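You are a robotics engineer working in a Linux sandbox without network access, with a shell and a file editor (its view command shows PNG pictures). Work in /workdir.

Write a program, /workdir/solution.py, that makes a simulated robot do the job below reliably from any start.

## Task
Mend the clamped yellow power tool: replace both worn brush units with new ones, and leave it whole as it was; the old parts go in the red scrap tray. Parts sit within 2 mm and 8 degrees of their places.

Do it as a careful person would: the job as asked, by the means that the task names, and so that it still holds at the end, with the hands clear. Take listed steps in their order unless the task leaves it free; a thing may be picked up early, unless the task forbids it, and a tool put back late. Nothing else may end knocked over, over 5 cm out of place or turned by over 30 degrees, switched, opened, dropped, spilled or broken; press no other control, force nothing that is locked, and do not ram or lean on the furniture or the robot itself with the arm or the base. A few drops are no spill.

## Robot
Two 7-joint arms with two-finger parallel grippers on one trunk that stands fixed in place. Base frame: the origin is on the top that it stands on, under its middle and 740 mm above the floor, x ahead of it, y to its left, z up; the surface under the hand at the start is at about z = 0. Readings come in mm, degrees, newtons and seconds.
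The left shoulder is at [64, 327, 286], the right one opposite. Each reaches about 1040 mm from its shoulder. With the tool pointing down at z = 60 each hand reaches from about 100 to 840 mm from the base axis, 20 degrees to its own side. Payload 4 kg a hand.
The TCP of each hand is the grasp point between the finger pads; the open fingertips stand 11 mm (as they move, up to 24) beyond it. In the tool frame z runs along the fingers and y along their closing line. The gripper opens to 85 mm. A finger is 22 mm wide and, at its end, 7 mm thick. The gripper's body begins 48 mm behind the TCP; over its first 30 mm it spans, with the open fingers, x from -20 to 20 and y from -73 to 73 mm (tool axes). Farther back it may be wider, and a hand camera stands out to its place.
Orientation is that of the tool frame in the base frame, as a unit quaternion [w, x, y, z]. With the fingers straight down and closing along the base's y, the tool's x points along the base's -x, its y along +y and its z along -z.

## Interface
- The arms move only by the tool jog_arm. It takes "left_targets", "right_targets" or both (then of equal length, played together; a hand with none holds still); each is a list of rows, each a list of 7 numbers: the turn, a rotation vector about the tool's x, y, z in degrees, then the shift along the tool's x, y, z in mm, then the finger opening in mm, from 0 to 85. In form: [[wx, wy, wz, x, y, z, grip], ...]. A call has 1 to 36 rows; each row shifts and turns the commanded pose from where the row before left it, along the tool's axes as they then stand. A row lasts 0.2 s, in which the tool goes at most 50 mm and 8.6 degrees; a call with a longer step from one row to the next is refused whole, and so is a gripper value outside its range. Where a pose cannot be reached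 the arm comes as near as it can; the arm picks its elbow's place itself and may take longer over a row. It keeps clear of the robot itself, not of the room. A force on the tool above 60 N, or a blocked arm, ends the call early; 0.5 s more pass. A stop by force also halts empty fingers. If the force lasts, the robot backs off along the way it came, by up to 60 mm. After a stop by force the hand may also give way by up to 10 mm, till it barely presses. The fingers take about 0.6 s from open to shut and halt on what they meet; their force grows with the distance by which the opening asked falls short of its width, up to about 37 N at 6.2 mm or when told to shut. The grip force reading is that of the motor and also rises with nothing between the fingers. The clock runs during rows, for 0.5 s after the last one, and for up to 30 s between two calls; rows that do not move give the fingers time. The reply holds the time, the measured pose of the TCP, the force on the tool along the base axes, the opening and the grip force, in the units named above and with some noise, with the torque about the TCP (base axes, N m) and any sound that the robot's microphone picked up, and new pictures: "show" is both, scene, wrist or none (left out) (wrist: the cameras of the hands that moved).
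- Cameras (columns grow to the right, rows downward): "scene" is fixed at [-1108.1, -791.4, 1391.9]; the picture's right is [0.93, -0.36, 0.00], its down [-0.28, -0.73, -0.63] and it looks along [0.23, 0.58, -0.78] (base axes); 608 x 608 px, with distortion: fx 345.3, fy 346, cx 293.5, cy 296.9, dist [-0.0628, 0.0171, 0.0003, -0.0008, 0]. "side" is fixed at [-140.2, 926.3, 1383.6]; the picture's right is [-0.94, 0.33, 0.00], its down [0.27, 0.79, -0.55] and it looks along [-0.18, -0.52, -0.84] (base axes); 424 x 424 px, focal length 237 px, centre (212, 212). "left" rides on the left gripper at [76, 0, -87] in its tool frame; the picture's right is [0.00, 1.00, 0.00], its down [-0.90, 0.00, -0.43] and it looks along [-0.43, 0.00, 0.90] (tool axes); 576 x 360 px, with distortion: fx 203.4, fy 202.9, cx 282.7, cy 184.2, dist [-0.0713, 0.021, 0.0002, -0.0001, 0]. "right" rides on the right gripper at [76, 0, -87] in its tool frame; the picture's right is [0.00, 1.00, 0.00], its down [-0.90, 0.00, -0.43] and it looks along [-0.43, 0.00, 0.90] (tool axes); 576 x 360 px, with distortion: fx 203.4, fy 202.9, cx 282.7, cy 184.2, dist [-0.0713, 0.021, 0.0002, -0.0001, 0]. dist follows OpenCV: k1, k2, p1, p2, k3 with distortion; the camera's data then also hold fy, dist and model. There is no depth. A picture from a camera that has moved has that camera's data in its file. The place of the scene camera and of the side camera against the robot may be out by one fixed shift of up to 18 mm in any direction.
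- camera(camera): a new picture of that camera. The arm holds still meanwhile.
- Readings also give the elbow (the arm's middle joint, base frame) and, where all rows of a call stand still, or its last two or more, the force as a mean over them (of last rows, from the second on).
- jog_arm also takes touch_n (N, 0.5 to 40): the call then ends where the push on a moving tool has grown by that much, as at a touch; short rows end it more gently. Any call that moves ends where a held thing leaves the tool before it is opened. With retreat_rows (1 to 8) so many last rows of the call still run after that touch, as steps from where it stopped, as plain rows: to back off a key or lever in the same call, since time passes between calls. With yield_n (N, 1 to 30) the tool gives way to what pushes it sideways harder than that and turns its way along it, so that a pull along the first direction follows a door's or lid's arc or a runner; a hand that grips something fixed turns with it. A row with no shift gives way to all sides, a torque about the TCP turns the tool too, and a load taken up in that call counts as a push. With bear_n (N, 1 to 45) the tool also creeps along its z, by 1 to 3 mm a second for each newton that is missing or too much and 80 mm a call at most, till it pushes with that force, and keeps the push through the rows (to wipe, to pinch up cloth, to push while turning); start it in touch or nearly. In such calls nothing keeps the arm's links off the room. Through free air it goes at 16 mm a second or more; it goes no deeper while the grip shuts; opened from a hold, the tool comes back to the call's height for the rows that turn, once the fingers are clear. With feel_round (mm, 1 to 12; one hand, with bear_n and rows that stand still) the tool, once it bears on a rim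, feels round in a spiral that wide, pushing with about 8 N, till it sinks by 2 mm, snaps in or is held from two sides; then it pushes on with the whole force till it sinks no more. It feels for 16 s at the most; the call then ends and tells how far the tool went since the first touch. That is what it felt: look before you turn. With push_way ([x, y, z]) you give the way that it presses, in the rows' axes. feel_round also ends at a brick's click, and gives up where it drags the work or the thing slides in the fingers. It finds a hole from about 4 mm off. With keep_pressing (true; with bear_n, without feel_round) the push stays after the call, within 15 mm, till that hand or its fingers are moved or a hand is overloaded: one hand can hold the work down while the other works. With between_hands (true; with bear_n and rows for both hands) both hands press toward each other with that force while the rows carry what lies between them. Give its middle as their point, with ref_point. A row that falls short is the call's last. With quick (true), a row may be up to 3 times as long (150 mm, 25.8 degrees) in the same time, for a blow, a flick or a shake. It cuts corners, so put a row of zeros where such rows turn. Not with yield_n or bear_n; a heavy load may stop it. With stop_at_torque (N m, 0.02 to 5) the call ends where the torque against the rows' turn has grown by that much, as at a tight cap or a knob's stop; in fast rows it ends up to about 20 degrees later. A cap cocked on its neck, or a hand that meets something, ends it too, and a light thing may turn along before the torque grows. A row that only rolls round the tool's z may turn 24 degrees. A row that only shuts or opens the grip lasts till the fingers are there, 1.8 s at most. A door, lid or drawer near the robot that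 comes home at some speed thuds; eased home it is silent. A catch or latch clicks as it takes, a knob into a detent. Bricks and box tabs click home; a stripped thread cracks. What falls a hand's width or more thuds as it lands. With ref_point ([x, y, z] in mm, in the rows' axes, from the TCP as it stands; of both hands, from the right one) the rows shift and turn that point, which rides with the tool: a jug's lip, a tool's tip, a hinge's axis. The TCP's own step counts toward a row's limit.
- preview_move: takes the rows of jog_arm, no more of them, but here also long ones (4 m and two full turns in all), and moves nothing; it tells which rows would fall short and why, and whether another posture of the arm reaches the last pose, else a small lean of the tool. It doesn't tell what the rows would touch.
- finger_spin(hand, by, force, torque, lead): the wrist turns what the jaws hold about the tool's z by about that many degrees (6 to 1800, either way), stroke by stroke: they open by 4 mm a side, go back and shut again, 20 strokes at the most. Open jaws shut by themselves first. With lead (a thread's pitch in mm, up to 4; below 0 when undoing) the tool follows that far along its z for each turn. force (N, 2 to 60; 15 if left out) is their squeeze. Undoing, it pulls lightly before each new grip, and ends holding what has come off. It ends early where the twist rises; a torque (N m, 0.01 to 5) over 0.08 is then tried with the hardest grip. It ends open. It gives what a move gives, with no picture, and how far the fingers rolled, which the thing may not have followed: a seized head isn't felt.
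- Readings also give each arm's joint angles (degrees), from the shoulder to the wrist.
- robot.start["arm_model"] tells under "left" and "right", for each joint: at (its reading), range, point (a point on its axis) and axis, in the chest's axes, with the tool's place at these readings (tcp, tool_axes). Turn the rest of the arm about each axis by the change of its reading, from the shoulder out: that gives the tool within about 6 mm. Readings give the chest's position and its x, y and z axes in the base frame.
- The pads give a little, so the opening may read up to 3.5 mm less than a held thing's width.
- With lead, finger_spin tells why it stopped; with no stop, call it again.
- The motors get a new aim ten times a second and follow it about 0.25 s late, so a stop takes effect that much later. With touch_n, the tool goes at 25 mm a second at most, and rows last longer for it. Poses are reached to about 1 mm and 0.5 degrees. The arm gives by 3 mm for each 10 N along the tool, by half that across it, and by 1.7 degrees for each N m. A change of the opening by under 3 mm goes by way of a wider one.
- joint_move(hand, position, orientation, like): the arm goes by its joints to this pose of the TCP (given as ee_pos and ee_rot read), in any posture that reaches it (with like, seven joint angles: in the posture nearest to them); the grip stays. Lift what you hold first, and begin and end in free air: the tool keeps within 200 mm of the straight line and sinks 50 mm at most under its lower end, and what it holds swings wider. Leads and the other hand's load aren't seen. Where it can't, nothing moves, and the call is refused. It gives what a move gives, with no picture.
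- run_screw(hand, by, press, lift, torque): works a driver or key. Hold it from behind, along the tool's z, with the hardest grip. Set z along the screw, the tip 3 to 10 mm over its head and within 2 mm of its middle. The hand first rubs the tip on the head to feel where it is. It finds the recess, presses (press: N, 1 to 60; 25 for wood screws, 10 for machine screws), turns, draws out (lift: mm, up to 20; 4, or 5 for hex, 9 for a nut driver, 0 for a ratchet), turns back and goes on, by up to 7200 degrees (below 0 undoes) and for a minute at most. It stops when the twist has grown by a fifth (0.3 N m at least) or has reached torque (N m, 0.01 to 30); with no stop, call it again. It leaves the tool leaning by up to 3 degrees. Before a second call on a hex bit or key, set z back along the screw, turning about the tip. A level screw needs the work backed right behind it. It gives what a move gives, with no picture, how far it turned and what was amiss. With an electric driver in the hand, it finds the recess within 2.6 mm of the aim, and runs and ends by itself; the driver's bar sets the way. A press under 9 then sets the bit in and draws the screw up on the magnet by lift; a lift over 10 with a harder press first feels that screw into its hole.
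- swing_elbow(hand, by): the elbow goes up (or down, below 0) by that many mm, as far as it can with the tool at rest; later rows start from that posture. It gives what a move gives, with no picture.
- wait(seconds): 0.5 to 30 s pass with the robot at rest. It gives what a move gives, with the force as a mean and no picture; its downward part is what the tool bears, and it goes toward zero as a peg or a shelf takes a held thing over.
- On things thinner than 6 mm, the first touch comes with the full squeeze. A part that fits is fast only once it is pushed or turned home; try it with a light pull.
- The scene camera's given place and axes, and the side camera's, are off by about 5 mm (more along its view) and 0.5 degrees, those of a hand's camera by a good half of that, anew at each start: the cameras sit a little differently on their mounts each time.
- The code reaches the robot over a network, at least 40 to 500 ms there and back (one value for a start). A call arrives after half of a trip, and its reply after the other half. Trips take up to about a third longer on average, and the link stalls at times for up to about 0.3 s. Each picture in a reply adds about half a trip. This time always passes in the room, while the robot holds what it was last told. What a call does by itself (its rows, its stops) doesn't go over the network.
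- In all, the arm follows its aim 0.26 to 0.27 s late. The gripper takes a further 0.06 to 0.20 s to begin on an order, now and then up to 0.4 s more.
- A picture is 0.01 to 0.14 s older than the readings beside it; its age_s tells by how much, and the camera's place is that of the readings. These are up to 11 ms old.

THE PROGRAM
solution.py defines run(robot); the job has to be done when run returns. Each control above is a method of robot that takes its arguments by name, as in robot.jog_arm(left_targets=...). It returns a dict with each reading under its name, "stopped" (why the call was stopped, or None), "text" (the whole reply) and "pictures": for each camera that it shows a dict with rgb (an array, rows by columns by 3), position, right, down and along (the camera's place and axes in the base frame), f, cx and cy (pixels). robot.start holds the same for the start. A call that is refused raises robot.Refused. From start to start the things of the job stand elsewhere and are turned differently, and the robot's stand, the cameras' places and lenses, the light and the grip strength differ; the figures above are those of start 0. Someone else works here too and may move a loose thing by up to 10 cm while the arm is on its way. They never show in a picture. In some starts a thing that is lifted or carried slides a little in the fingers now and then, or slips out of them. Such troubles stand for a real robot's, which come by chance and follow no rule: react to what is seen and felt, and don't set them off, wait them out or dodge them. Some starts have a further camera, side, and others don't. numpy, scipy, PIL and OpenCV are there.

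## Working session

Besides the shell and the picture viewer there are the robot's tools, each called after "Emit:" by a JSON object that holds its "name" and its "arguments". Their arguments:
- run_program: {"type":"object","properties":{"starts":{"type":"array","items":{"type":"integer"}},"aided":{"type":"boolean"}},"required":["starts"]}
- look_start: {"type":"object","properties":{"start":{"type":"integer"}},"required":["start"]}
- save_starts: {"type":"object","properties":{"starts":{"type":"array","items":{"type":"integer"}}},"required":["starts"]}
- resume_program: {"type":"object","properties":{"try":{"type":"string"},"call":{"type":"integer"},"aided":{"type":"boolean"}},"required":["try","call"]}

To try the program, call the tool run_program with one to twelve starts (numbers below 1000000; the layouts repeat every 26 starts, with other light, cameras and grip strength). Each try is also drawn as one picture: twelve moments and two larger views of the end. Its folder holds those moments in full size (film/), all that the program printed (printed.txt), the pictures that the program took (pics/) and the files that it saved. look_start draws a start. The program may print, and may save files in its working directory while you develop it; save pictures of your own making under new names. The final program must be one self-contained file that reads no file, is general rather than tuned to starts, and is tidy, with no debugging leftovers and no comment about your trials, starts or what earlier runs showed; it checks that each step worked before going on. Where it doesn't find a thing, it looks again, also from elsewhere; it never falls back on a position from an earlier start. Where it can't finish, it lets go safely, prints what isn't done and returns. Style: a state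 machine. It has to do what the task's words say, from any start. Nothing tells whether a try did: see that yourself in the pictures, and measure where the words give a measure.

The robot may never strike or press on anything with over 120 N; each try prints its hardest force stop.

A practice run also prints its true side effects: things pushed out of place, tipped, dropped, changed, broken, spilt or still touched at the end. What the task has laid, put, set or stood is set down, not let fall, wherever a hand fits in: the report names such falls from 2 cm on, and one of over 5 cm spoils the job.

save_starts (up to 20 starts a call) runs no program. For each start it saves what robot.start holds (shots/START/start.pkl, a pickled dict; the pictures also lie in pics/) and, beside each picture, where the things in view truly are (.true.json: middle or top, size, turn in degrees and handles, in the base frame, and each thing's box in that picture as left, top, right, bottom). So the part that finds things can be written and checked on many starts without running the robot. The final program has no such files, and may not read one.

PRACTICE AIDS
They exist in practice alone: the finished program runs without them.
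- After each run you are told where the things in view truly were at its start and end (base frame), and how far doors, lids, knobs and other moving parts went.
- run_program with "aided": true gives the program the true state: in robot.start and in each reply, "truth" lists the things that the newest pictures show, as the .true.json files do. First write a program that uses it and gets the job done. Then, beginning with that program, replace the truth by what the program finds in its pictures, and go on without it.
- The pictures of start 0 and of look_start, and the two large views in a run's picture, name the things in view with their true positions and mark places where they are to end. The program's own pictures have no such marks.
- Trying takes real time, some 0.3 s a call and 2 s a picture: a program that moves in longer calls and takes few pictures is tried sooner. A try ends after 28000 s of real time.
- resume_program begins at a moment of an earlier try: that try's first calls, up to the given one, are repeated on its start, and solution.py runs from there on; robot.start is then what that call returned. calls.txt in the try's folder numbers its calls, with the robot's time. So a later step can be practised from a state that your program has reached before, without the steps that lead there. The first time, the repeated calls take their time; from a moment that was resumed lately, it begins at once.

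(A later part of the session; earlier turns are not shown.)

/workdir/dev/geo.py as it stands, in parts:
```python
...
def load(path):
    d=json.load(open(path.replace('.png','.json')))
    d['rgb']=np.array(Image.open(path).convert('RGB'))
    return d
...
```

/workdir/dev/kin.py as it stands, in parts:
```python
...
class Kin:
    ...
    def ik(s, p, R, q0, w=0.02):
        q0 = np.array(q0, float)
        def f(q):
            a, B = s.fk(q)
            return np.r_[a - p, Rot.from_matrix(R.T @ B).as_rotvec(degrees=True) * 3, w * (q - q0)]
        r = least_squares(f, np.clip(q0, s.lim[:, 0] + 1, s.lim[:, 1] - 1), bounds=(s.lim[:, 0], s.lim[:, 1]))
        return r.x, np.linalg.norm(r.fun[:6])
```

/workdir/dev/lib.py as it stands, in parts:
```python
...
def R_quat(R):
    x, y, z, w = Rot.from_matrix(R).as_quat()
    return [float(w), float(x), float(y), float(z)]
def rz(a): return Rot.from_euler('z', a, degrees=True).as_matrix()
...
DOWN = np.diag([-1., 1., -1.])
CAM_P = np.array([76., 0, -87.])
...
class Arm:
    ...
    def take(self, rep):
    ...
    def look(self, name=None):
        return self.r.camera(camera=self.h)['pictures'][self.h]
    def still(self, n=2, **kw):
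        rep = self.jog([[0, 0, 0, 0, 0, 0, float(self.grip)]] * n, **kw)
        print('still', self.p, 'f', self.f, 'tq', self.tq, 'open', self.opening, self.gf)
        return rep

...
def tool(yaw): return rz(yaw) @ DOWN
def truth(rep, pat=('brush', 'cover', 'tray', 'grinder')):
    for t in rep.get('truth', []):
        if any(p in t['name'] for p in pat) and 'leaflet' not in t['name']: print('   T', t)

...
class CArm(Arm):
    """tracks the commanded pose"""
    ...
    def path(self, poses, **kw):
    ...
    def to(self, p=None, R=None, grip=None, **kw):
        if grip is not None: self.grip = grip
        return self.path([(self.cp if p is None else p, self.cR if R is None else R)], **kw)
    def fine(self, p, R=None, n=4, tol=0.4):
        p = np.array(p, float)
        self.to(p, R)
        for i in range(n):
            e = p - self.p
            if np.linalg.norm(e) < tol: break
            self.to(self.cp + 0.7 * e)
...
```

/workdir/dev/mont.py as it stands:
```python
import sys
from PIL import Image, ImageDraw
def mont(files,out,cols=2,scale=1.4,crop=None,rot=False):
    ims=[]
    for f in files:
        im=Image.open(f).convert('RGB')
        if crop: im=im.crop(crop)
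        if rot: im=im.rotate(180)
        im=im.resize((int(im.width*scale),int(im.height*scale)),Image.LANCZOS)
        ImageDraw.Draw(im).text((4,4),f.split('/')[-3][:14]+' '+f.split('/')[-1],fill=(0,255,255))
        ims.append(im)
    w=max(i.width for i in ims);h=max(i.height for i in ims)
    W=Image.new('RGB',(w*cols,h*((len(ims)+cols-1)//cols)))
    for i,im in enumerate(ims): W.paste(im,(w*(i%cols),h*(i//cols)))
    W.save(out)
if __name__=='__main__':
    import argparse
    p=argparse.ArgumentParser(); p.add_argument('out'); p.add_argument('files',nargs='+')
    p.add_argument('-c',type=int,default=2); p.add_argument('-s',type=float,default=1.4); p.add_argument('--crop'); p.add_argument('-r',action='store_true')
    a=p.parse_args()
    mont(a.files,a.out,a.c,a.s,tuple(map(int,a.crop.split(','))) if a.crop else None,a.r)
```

View /workdir/pics/m1.png

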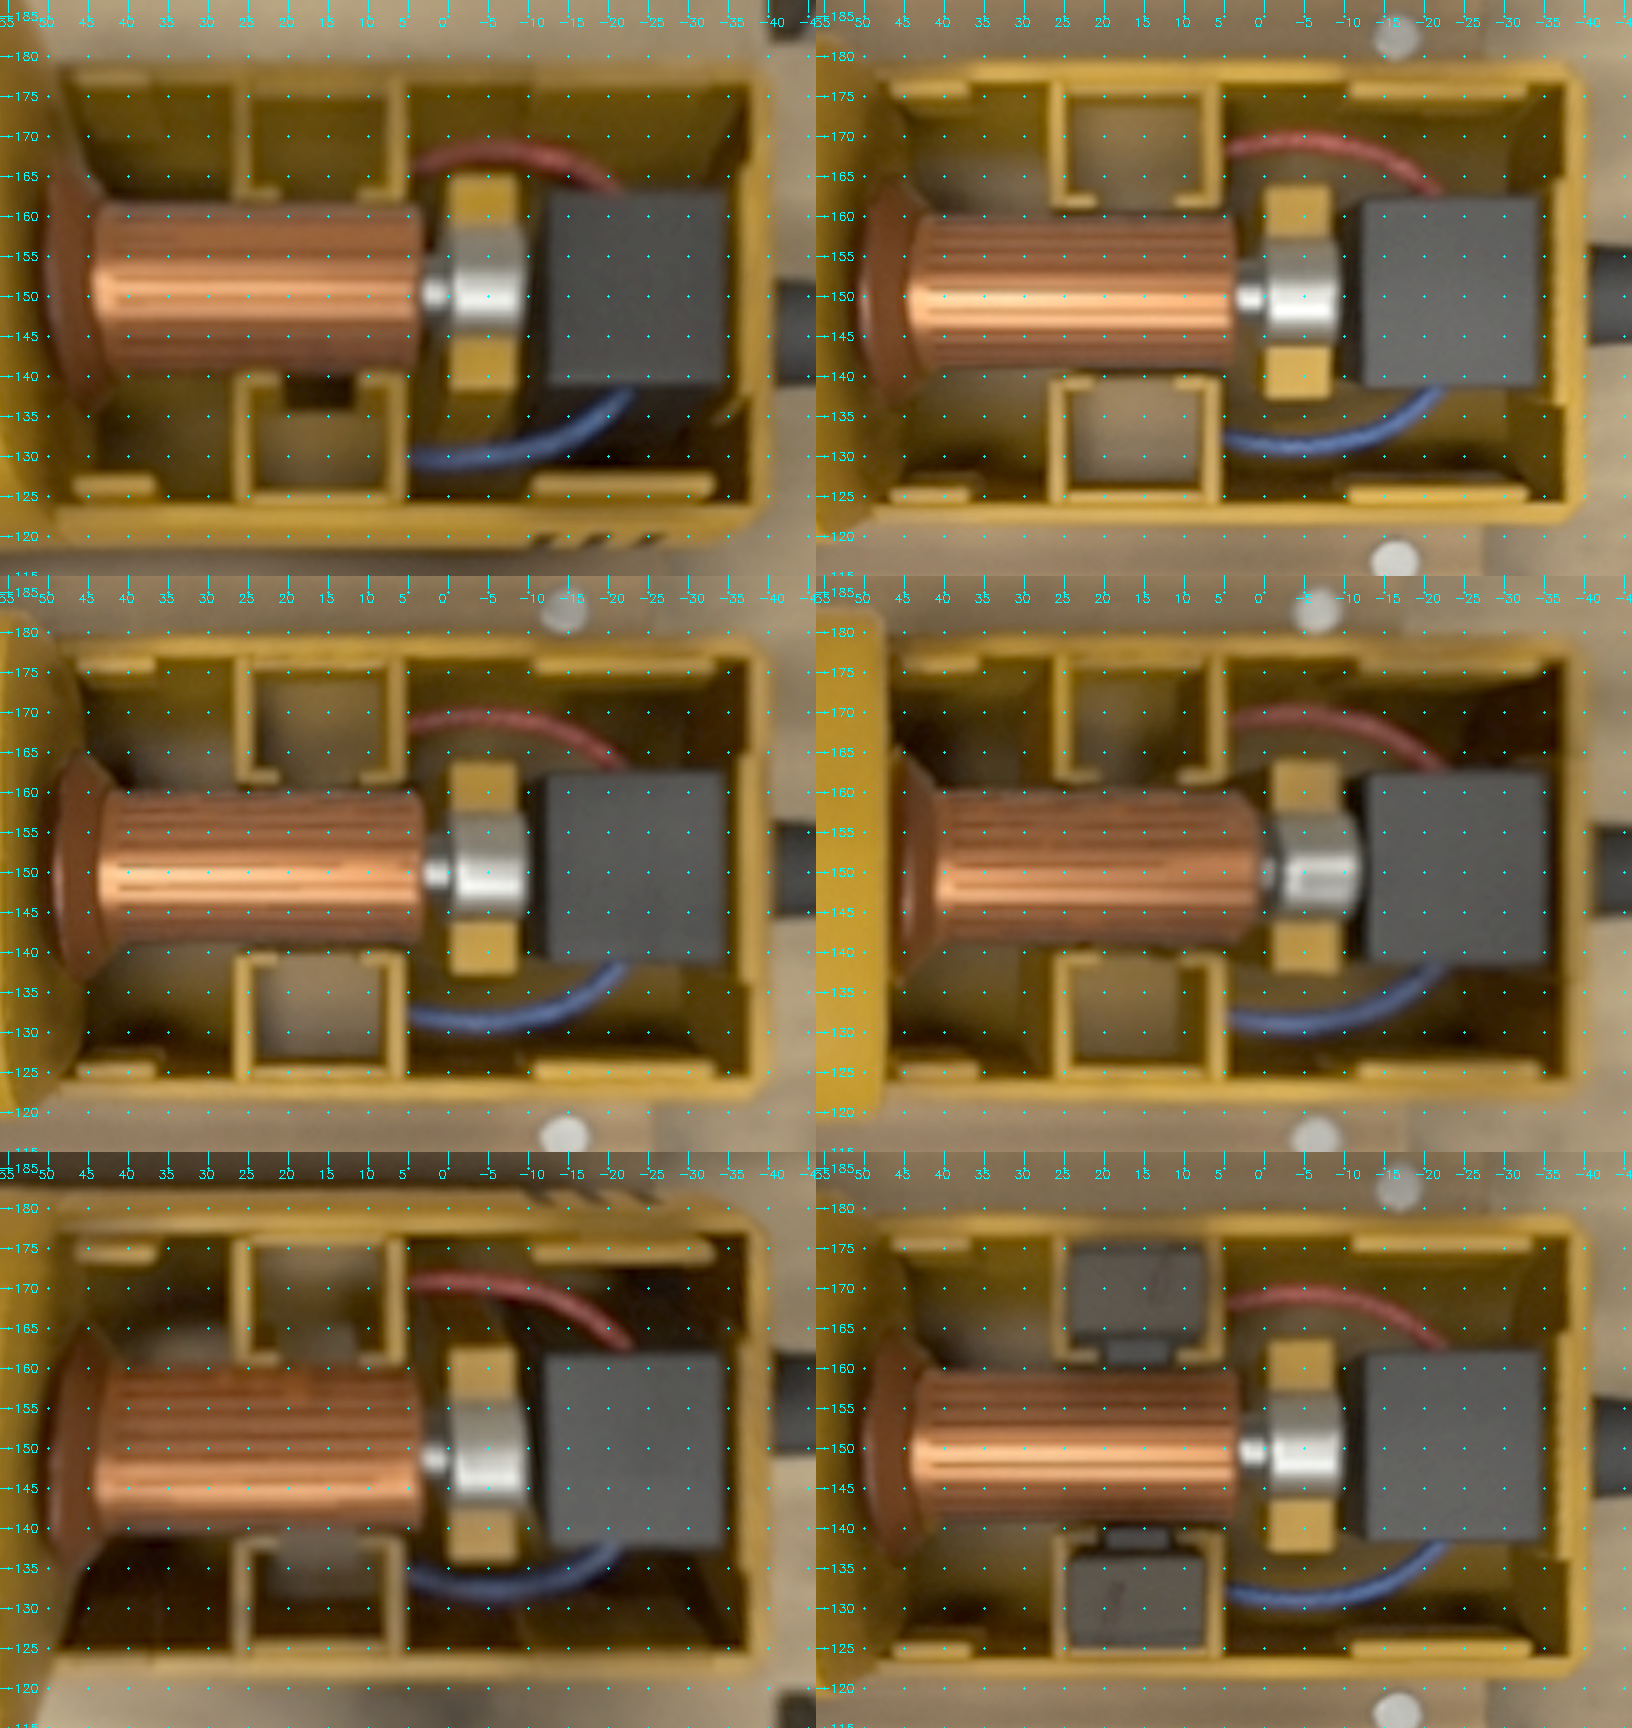

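```bash
cd /workdir; cat > dev/e7.py <<'EOF'
def run(robot):
    r = CArm(robot, 'right'); l = CArm(robot, 'left')
    r.to([200, 0, 300], DOWN); r.to([150, 100, 220]); r.to([17, 150, 200]); 
    R = tool(-11)
    r.to([13.5, 144, 80], R, grip=34); r.to([13.5, 144, 60], step=4); r.look()
    r.to([13.5, 144, 45], step=3); r.look()
    r.to(grip=5); r.still(); r.look()
    r.to([13.5, 144, 70], step=4); truth(robot.camera(camera='right'), ['new'])
    r.to([17, 150, 200]); r.to([150, 100, 220]); r.to([250, 0, 400], DOWN); truth(robot.camera(camera='right'), ['new'])
    B = r.p - [0, 0, 30]
    # left tool level, pointing along -y, camera on top
    Rl = np.array([[0, 0, 1.], [-1, 0, 0], [0, -1, 0]]).T
    print(np.linalg.det(Rl))
    eye = B + [0, 65, 0]
    p = eye - Rl @ CAM_P
    l.take(robot.joint_move(hand='left', position=(p + [0, 140, 0]).tolist(), orientation=R_quat(Rl)))
    l.cp, l.cR = p + [0, 140, 0], Rl; print(l.q)
    l.to(p, step=15); l.look()
    l.to(p + [0, -15, 0], step=15); l.look()
    for yaw in (-45, -90, -135, -179):
        if yaw == -45: l.to(p + [0, 0, -10])
        r.to(None, tool(yaw)); l.look()
EOF
cat dev/lib.py dev/e7.py > solution.py
```

```text
(no output)
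```

Emit:
{"name": "run_program", "arguments": {"starts": [16], "aided": true}}

```text
start 16: the program crashed; ended at 19 s after 18 calls; force stops 0; side effects: new unit is still touched; picture: runs/011_start16/film.png
truly, at the start (base frame, mm): tail cover middle [151.0, 5.0, 68.0], turned -90.0 degrees; scrap tray top [31.0, -210.0, 4.0], turned -93.0 degrees; grinder leaflet middle [492.0, 189.0, 133.0], turned -92.0 degrees; loose mains plug middle [427.0, -160.0, 12.0], turned -90.0 degrees; black mains lead middle [377.0, -194.0, 8.0]
truly, at the end (base frame, mm): new brush unit middle [249.0, -2.0, 370.0], turned -90.0 degrees; new brush unit middle [20.0, 187.0, 17.0], turned -93.0 degrees; tail cover middle [151.0, 5.0, 68.0], turned -90.0 degrees; scrap tray top [31.0, -210.0, 4.0], turned -93.0 degrees; grinder leaflet middle [492.0, 189.0, 133.0], turned -92.0 degrees
0.4] tq [ 0.02  0.03 -0.01] open 85.0 0.0 None []
path [ 13.5 144.   80. ] err [ 0.3 -0.4 -1.2] rot [-0.23  0.02 -0.25] f [0.3 0.5 0.2] tq [-0.01 -0.03  0.  ] open 34.4 0.0 None []
path [ 13.5 144.   60. ] err [-0.9  0.6 -0.7] rot [-0.11  0.01 -0.14] f [ 0.7  0.4 -0.1] tq [0.   0.01 0.02] open 34.4 0.0 None []
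path [ 13.5 144.   45. ] err [ 0.8  1.2 -0.6] rot [-0.11  0.01 -0.14] f [-0.1  0.   0.3] tq [ 0.   -0.01 -0.02] open 34.4 0.1 None []
path [ 13.5 144.   45. ] err [ 2.   0.7 -0.3] rot [-0.11  0.01 -0.14] f [0.  0.1 0.1] tq [-0.01 -0.03 -0.02] open 15.6 28.8 None []
still [ 15.5 144.7  44.7] f [ 0.2 -0.2  0.3] tq [0.   0.   0.04] open 15.6 28.9
path [ 13.5 144.   70. ] err [0.  0.1 1.6] rot [-0.1   0.13 -0.14] f [0.8 0.1 0.5] tq [ 0.02  0.   -0.01] open 15.6 29.5 None []
   T {'name': 'new brush unit', 'centre': [10.0, 145.0, 44.0], 'size': [16.0, 15.0, 25.0], 'yaw': -101.0, 'tilt': 1, 'foot_top_z': [31.0, 56.0]}
   T {'name': 'new brush unit', 'centre': [20.0, 187.0, 17.0], 'size': [16.0, 15.0, 25.0], 'yaw': -93.0, 'tilt': 0, 'foot_top_z': [4.0, 29.0]}
path [ 17. 150. 200.] err [-0.6 -2.4  2.6] rot [-0.1   0.13 -0.14] f [-0.9 -0.4  0.1] tq [-0.02 -0.01  0.02] open 15.6 29.5 None []
path [150. 100. 220.] err [-1.4 -1.1 -1. ] rot [-0.1   0.13 -0.14] f [-0.3 -0.4  0. ] tq [-0.03  0.02 -0.01] open 15.6 29.0 None []
path [250.   0. 400.] err [ 1.9 -1.5 -1.1] rot [ 0.    0.   -0.11] f [ 0.3 -0.5 -0.3] tq [-0.01 -0.03  0.04] open 15.6 29.7 None []
   T {'name': 'new brush unit', 'centre': [248.0, -1.0, 371.0], 'size': [16.0, 15.0, 25.0], 'yaw': -90.0, 'tilt': 1, 'foot_top_z': [358.0, 383.0]}
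   T {'name': 'new brush unit', 'centre': [20.0, 187.0, 17.0], 'size': [16.0, 15.0, 25.0], 'yaw': -93.0, 'tilt': 0, 'foot_top_z': [4.0, 29.0]}
1.0
Traceback (most recent call last):
  File "solution.py", line 129, in run
    l.take(robot.joint_move(hand='left', position=(p + [0, 140, 0]).tolist(), orientation=R_quat(Rl)))
           ~~~~~~~~~~~~~~~~^^^^^^^^^^^^^^^^^^^^^^^^^^^^^^^^^^^^^^^^^^^^^^^^^^^^^^^^^^^^^^^^^^^^^^^^^^
Refused: it found no way there; nothing moved
```

```bash
cd /workdir; P=runs/011_start16/pics; ls $P/*.png; L=($(ls $P/*_left.png)); R=($(ls $P/*_right.png)); python3 dev/mont.py pics/m1.png ${L[@]:1} -r -c 3 -s 3 --crop 200,10,370,170; python3 dev/mont.py pics/m2.png ${R[@]:1} -r -c 3 -s 4.5 --crop 225,130,345,250
```

```text
runs/011_start16/pics/000_left.png
runs/011_start16/pics/000_right.png
runs/011_start16/pics/000_scene.png
runs/011_start16/pics/000_side.png
runs/011_start16/pics/007_right.png
runs/011_start16/pics/009_right.png
runs/011_start16/pics/013_right.png
runs/011_start16/pics/015_right.png
runs/011_start16/pics/020_right.pngusage: mont.py [-h] [-c C] [-s S] [--crop CROP] [-r] out files [files ...]
mont.py: error: the following arguments are required: files
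```

View /workdir/pics/m1.png

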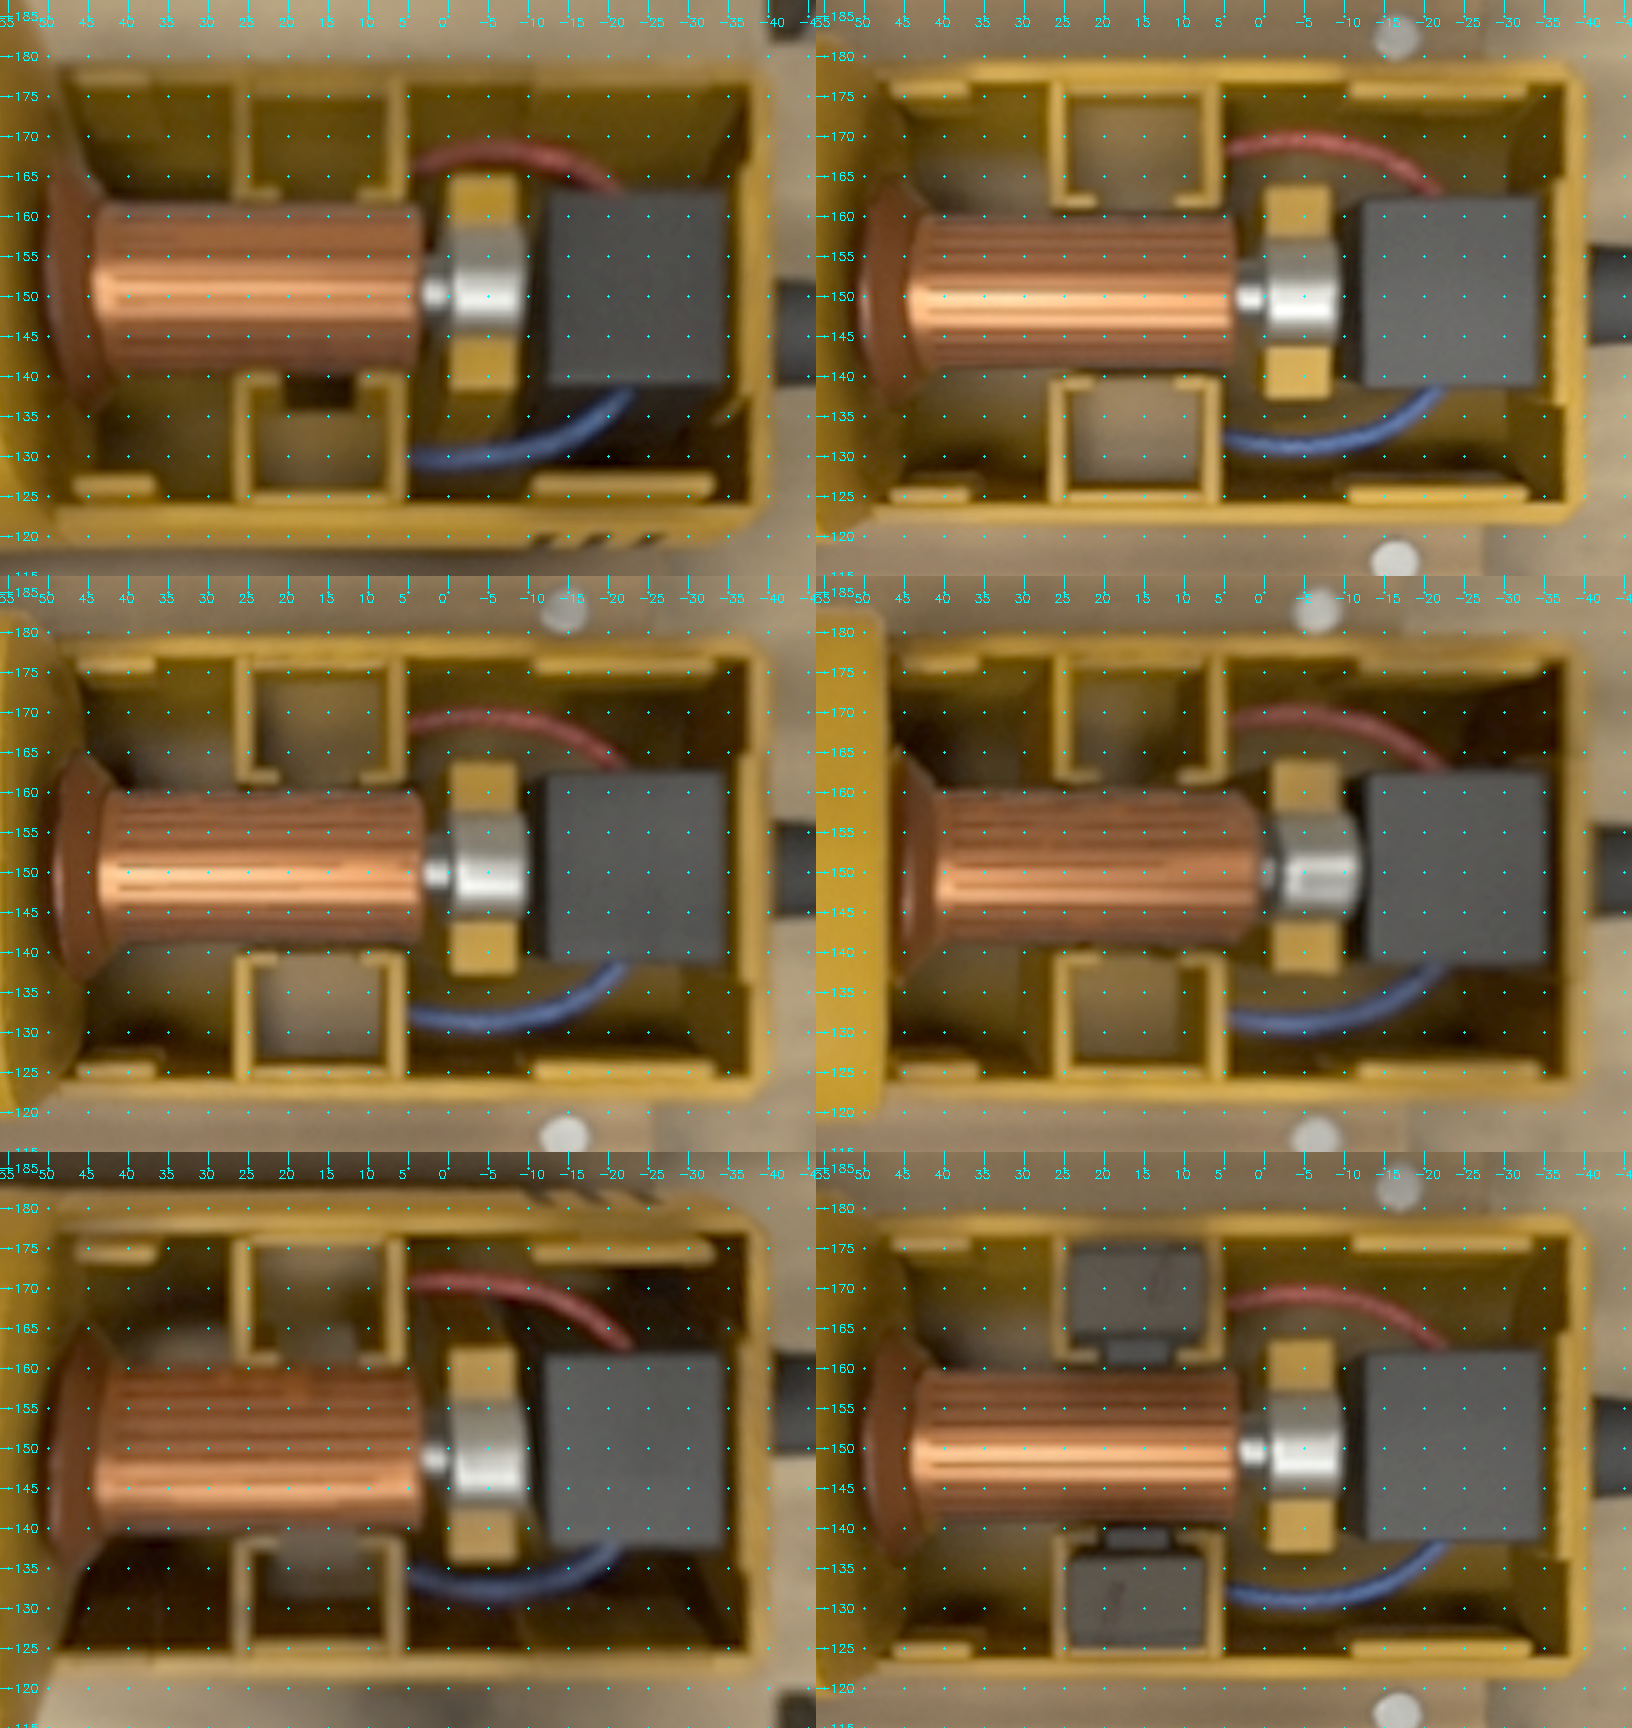

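View /workdir/pics/m2.png

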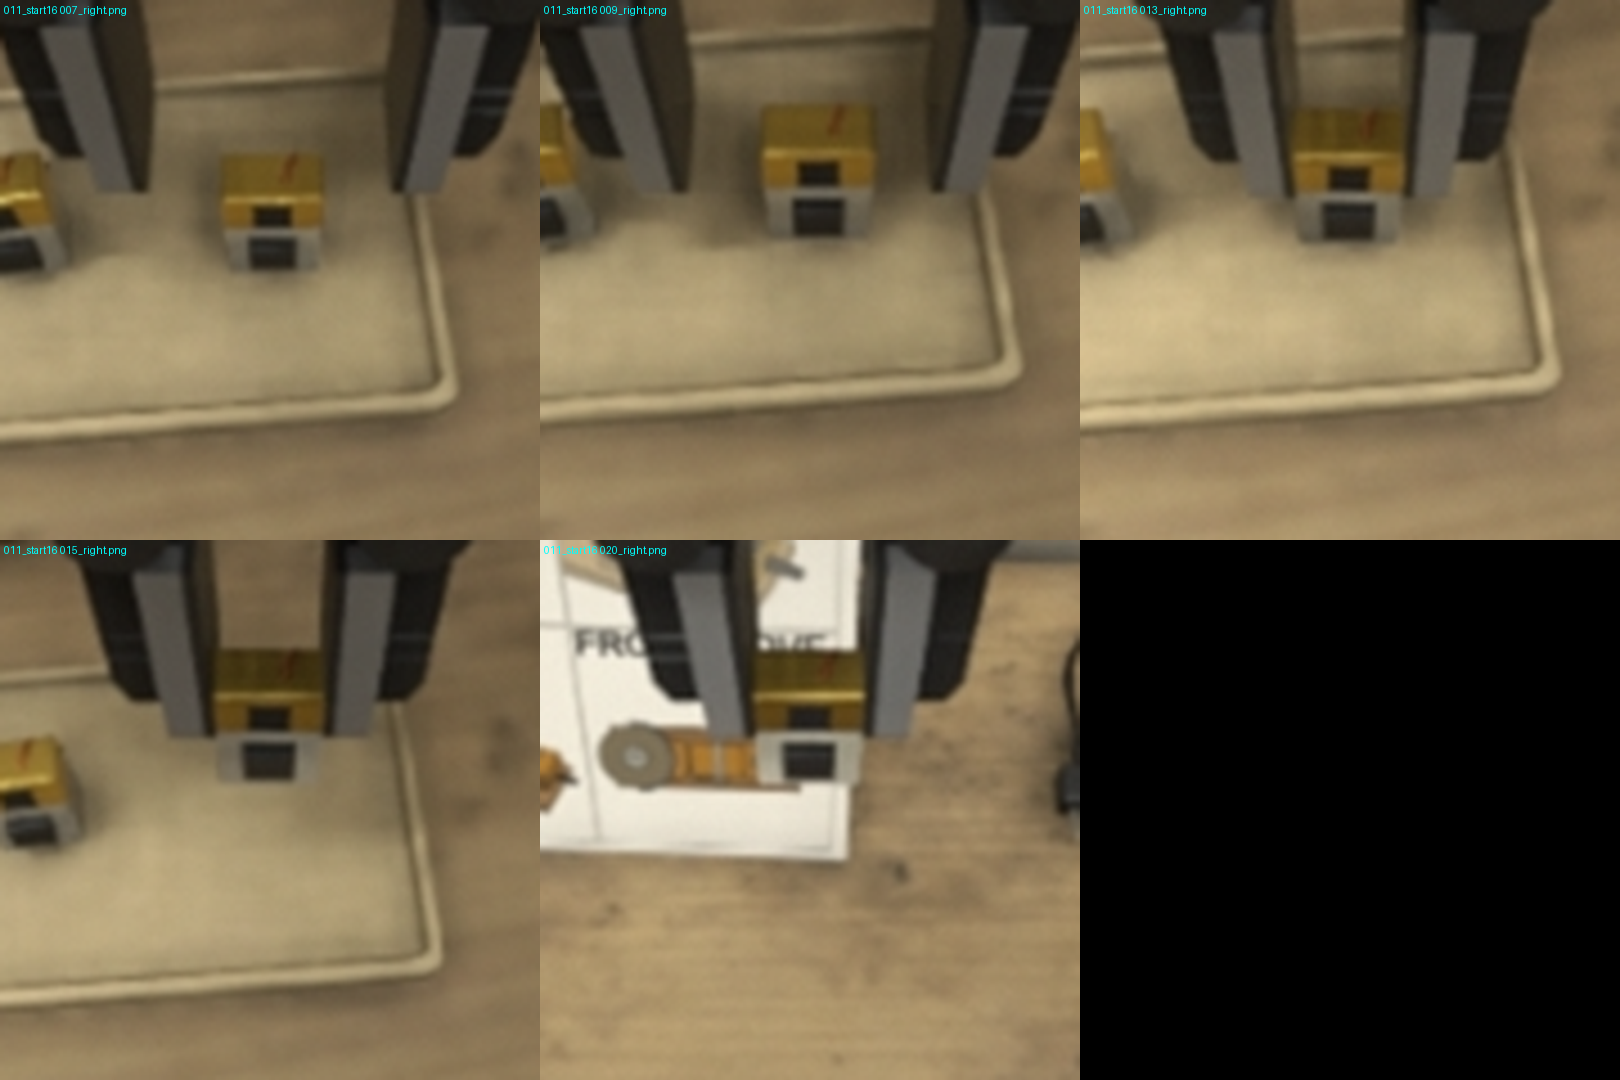

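```bash
cd /workdir; cat > dev/e7.py <<'EOF'
def run(robot):
    r = CArm(robot, 'right'); l = CArm(robot, 'left')
    r.to([480, -100, 420], tool(30))
    B = r.p - [0, 0, 30]
    # left tool level, camera on top
    Rl = rz(50) @ np.array([[0, 0, 1.], [-1, 0, 0], [0, -1, 0]]).T
    z = Rl[:, 2]
    eye = B - 65 * z
    p = eye - Rl @ CAM_P
    l.take(robot.joint_move(hand='left', position=(p - 140 * z).tolist(), orientation=R_quat(Rl)))
    l.cp, l.cR = p - 140 * z, Rl; print(l.q)
    r.to(None, tool(-40))
    l.to(p, step=15); l.look()
    l.to(p + 15 * z - [0, 0, 3], step=15); l.look()
    for yaw in (-45, -90, -135, -179):
        l.to(p + [0, 0, -12])
        r.to(None, tool(yaw - 40)); l.look()
EOF
cat dev/lib.py dev/e7.py > solution.py
python3 - <<'EOF'
import sys; sys.path.insert(0,'dev')
from kin import *
from lib import *
np.set_printoptions(precision=1,suppress=True,linewidth=150)
st=pickle.load(open('shots/16/start.pkl','rb'))
kl=Kin(st,'left')
B=np.array([480,-100,390.])
Rl = rz(50) @ np.array([[0, 0, 1.], [-1, 0, 0], [0, -1, 0]]).T
z=Rl[:,2]; p=B-65*z-Rl@CAM_P
rng=np.random.default_rng(0)
for d in (0,140):
  for k in range(4):
    print(d,kl.ik(p-d*z,Rl,rng.uniform(-90,90,7)+[0,0,0,90,0,0,0]))
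EOF
```

```text
0 (array([ 26.9,  42.5, -32.6, 130.6, -11.4, -82.9,  23.2]), np.float64(0.060689537243463126))
0 (array([  35.4,   38.2,   -9.2,  131.7, -175. ,   79.7, -175. ]), np.float64(23.441051653570995))
0 (array([ 82.8,  44.4,  45.4, 132.6,  -6.2, -73.8, -28.4]), np.float64(0.026299712686503))
0 (array([ 100.3,   75.9,   87.5,  133.1, -175. ,   72. ,  102. ]), np.float64(0.08998397165579762))
140 (array([  24.6,   55. ,  -73.1,  145. ,  -40.2, -117. ,   43.8]), np.float64(38.08463048667253))
140 (array([ -60.7,  -69.9,  -86. ,  145. , -169.6,   55.7,  104.5]), np.float64(37.731069367184105))
140 (array([-60.8, -72.2, -83.5, 145. ,  13.5, -56.3, -79.4]), np.float64(37.72850679579776))
140 (array([  24.6,   55. ,  -73.1,  145. ,  -40.2, -117. ,   43.8]), np.float64(38.084617892769856))
```

```bash
cd /workdir; sed -i 's/r.to(\[480, -100, 420\], tool(30))/r.to([560, -180, 450], tool(-40))/; s/p - 140 \* z/p - 60 * z/g; s/orientation=R_quat(Rl)))/orientation=R_quat(Rl), like=[50,45,0,120,0,-75,0]))/' dev/e7.py; cat dev/lib.py dev/e7.py > solution.py; tail -3 runs/011_start16/calls.txt
```

```text
15 16.9 s jog_arm
16 18.7 s jog_arm
17 18.8 s camera
```

Emit:
{"name": "resume_program", "arguments": {"try": "011_start16", "call": 16, "aided": true}}

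```text
start 16: the program ran to its end; ended at 48 s after 19 calls; force stops 1, the hardest at 60 N; side effects: none; picture: runs/012_start16/film.png
truly, at the start (base frame, mm): tail cover middle [151.0, 5.0, 68.0], turned -90.0 degrees; scrap tray top [31.0, -210.0, 4.0], turned -93.0 degrees; grinder leaflet middle [492.0, 189.0, 133.0], turned -92.0 degrees; loose mains plug middle [427.0, -160.0, 12.0], turned -90.0 degrees; black mains lead middle [377.0, -194.0, 8.0]
truly, at the end (base frame, mm): tail cover middle [151.0, 5.0, 68.0], turned -90.0 degrees; scrap tray top [31.0, -210.0, 4.0], turned -93.0 degrees; loose mains plug middle [427.0, -160.0, 12.0], turned -90.0 degrees; black mains lead middle [377.0, -194.0, 8.0]; grinder leaflet middle [512.0, 160.0, 133.0], turned -93.0 degrees
path [ 560. -180.  450.] err [-2.9  2.1  1.5] rot [-0.01 -0.36  0.12] f [-0.9 -1.  -1. ] tq [-0.02 -0.01  0.02] open 16.1 0.0 None ['heard: thud']
[52.0, 34.3, 1.6, 121.4, -11.9, -65.8, 4.0]
path [ 560. -180.  450.] err [-3.   2.1  1.4] rot [ 0.03 -0.25  0.12] f [-1.7 -1.  -1. ] tq [0.02 0.   0.  ] open 16.1 0.0 None []
path [ 574.  -192.   345.5] err [-0.4 -0.9 -0.6] rot [0.21 0.1  0.16] f [-0.2  0.4 -0.3] tq [-0.03 -0.02  0.  ] open 85.2 0.1 None []
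path [ 585.4 -201.7  342.5] err [-0.7  1.7  0.2] rot [0.1  0.05 0.41] f [-4.1  1.8  0.7] tq [-0.01 -0.07  0.22] open 86.5 2.2 None []
path [ 574.  -192.   333.5] err [0.5 1.2 0. ] rot [0.13 0.12 0.23] f [-0.4  0.9 -0.2] tq [-0.04 -0.02  0.02] open 84.9 0.0 None []
path [ 560. -180.  450.] err [-3.4  4.9  4.2] rot [-0.36 -1.07  0.59] f [-6.8  4.5  1.4] tq [-0.24 -0.52  0.21] open 16.1 0.0 None []
path [ 574.  -192.   333.5] err [0.2 0.8 0.3] rot [0.21 0.1  0.16] f [ 0.3 -0.5  0.9] tq [-0.02 -0.03 -0.03] open 84.9 0.1 None []
path [ 560. -180.  450.] err [-5.9  9.6  4.3] rot [-2.46 -3.68  3.03] f [-18.8  10.1  -4.8] tq [-1.51 -2.45  1.26] open 16.1 0.1 None []
path [ 574.  -192.   333.5] err [0.2 0.9 0.4] rot [0.21 0.1  0.16] f [-0.9  0.3  0.1] tq [-0.04  0.04  0.02] open 84.9 0.0 None []
path [ 560. -180.  450.] err [-29.2  14.2  16.4] rot [-4.09 -3.62  8.67] f [-46.2  27.   -4.5] tq [-3.1  -4.62  3.18] open 16.1 0.0 None []
path [ 574.  -192.   333.5] err [0.4 1.1 0.6] rot [0.1  0.05 0.21] f [-0.5  0.  -0.8] tq [-0.02 -0.02 -0.03] open 84.9 0.0 None []
path [ 560. -180.  450.] err [-23.9   8.1  23.6] rot [-6.51 -6.63 22.11] f [ 0.  -0.2  0.6] tq [0.11 0.02 0.05] open 16.1 0.0 stopped in row 6 (right hand): the force on the tool passed its limit at 60 N (the readings are from after the stop); the commanded pose is now the measured one []
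```

```bash
cd /workdir; P=runs/012_start16/pics; L=($(ls $P/*_left.png)); python3 dev/mont.py pics/m1.png ${L[@]:0:4} -r -c 2 -s 1; cat runs/012_start16/calls.txt | sed -n 14,22p
```

```text
14 15.4 s jog_arm
15 16.8 s jog_arm
16 18.6 s jog_arm
17 21.9 s jog_arm
18 33.7 s joint_move
19 35.3 s jog_arm
20 36.7 s jog_arm
21 36.8 s camera
22 37.8 s jog_arm
```

View /workdir/pics/m1.png

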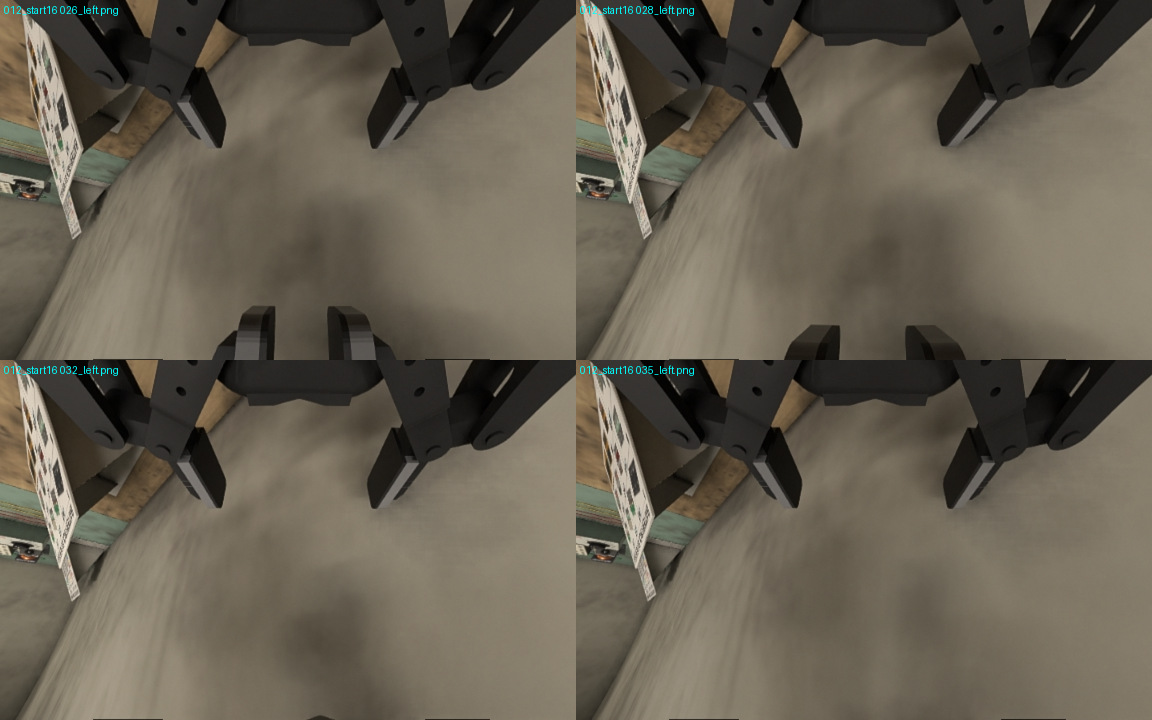

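```bash
cd /workdir; tail -4 runs/010_start16/calls.txt; cat > dev/e8.py <<'EOF'
def run(robot):
    r = CArm(robot, 'right')
    R = tool(-3)
    r.to([23.5, 187, 70], R, grip=28, step=8); r.to([23.5, 187, 45], step=3); r.fine([23.5, 187, 45])
    r.to(grip=5); r.still(); P0 = r.p.copy()
    r.to([23.5, 187, 60], step=3); truth(robot.camera(camera='right'), ['new'])
    r.path([([23.5, 150, 120], R), ([100, 70, 135], DOWN), ([171, 16.5, 130], DOWN)], step=25)
    r.to([171, 16.5, 104], step=3); r.fine([171, 16.5, 104]); truth(robot.camera(camera='right'), ['new'])
    for dx, dy in [(0, 0), (0, 1), (0, -1), (0, 2), (0, -2), (1, 0), (-1, 0), (2, 0), (-2, 0)]:
        print('--- offset', dx, dy)
        p = np.array([171 + dx, 16.5 + dy, 100.5])
        r.fine(p, n=3)
        r.to(r.cp - [0, 0, 8], step=0.7, touch_n=4); r.still(3)
        r.to(p + [0, 0, 2], step=3)
    truth(robot.camera(camera='right'), ['new'])
EOF
cat dev/lib.py dev/e8.py > solution.py
```

```text
144 166.8 s jog_arm
145 166.8 s camera
146 168.5 s jog_arm
147 168.5 s camera
```

Emit:
{"name": "resume_program", "arguments": {"try": "010_start16", "call": 146, "aided": true}}

```text
start 16: the program ran to its end; ended at 254 s after 79 calls; force stops 1, the hardest at 60 N; side effects: tail cover is still touched; new unit is still touched; picture: runs/013_start16/film.png
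truly, at the start (base frame, mm): tail cover middle [151.0, 5.0, 68.0], turned -90.0 degrees; scrap tray top [31.0, -210.0, 4.0], turned -93.0 degrees; grinder leaflet middle [492.0, 189.0, 133.0], turned -92.0 degrees; loose mains plug middle [427.0, -160.0, 12.0], turned -90.0 degrees; black mains lead middle [377.0, -194.0, 8.0]
truly, at the end (base frame, mm): new brush unit middle [166.0, 17.0, 74.0], turned -90.0 degrees; tail cover middle [329.0, 482.0, 321.0], turned -90.0 degrees; worn brush unit middle [47.0, -218.0, 17.0], turned -90.0 degrees; worn brush unit middle [13.0, -221.0, 17.0], turned 89.0 degrees; scrap tray top [31.0, -210.0, 4.0], turned -93.0 degrees; spares tray middle [17.0, 166.0, 4.0], turned -97.0 degrees; red scrap tray middle [31.0, -210.0, 11.0], turned -93.0 degrees; black mains lead middle [377.0, -194.0, 8.0]; loose mains plug middle [427.0, -160.0, 12.0], turned -90.0 degrees; grinder leaflet middle [492.0, 189.0, 133.0], turned -92.0 degrees; stator middle [208.0, 645.0, 33.0], turned -90.0 degrees; fan cowl middle [96.0, 525.0, 21.0], turned -90.0 degrees; motor leaflet middle [435.0, 830.0, 133.0], turned -90.0 degrees
 as was asked; the commanded pose now lies on the row's line, as far along as the tool got []
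still [169.9  16.3  98.9] f [-0.5 -0.1  0.7] tq [-0.01  0.02  0.02] open 15.9 28.2
path [170.   16.5 102.5] err [-0.1  0.2  1.2] rot [0. 0. 0.] f [ 0.8 -0.3 -0.1] tq [ 0.03  0.   -0.01] open 15.9 28.1 None []
--- offset 2 0
path [173.   16.5 100.5] err [ 0.4 -0.5  0.6] rot [0. 0. 0.] f [0.4 0.  0.1] tq [ 0.   -0.02  0.03] open 15.9 28.5 None []
path [172.7  16.8 100.1] err [-0.4 -0.8  0. ] rot [-0.11  0.   -0.  ] f [ 0.6 -0.2 -0.3] tq [ 0.01  0.01 -0.01] open 15.9 28.1 None []
path [173.2  17.1 100.4] err [-0.2  0.3  0.9] rot [0. 0. 0.] f [ 0.  -0.6  0. ] tq [0.03 0.   0.  ] open 15.9 28.8 None []
path [173.2  16.5  99.8] err [-0.4  0.6 -0.1] rot [-0.11  0.   -0.  ] f [-0.6 -0.1  0.1] tq [ 0.03 -0.03  0.02] open 15.9 28.1 None []
path [173.2  16.5  91.8] err [-0.1  0.3  3.9] rot [0. 0. 0.] f [-0.5  0.9  0.6] tq [0.01 0.   0.  ] open 15.9 28.0 stopped in row 8 (right hand): the force on the tool changed by as much as was asked; the commanded pose now lies on the row's line, as far along as the tool got []
still [173.1  16.8  95.7] f [-0.3  0.6 -0.5] tq [ 0.04 -0.01 -0.01] open 15.9 28.5
path [173.   16.5 102.5] err [-0.5  0.7  0.5] rot [0. 0. 0.] f [-0.1  0.2 -1.9] tq [ 0.    0.   -0.04] open 15.9 27.7 None []
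--- offset -2 0
path [169.   16.5 100.5] err [0.5 0.7 0.8] rot [-0.11  0.   -0.  ] f [ 0.  -0.5  0.7] tq [-0.03  0.   -0.02] open 15.9 28.0 None []
path [168.6  16.   99.9] err [0.8 1.  0.2] rot [-0.11  0.   -0.  ] f [ 0.  -1.  -0.3] tq [-0.01  0.02 -0.03] open 15.9 28.2 None []
path [168.3  15.7 100.2] err [ 0.6  0.4 -0. ] rot [0. 0. 0.] f [ 0.6 -0.2 -0.5] tq [0.04 0.   0.01] open 15.9 28.1 None []
path [168.4  15.9 100.4] err [ 0.5  0.4 -0.2] rot [0. 0. 0.] f [ 0.1  0.6 -0.6] tq [ 0.01 -0.02  0.02] open 15.9 28.5 None []
path [168.4  15.9  92.4] err [ 0.6 -0.6  6.5] rot [-0.11  0.   -0.  ] f [ 0.2 -0.5  0.7] tq [0.   0.   0.01] open 15.9 27.9 stopped in row 6 (right hand): the force on the tool changed by as much as was asked; the commanded pose now lies on the row's line, as far along as the tool got []
still [169.   15.4  99. ] f [-0.9 -0.9  0.3] tq [-0.07  0.01 -0.02] open 15.9 28.4
path [169.   16.5 102.5] err [0.6 0.4 0.4] rot [ 0.11 -0.    0.  ] f [ 0.  -0.1 -0.2] tq [ 0.01 -0.03  0.  ] open 15.9 28.3 None []
   T {'name': 'new brush unit', 'centre': [166.0, 17.0, 74.0], 'size': [16.0, 15.0, 25.0], 'yaw': -90.0, 'tilt': 1, 'foot_top_z': [62.0, 87.0]}
```

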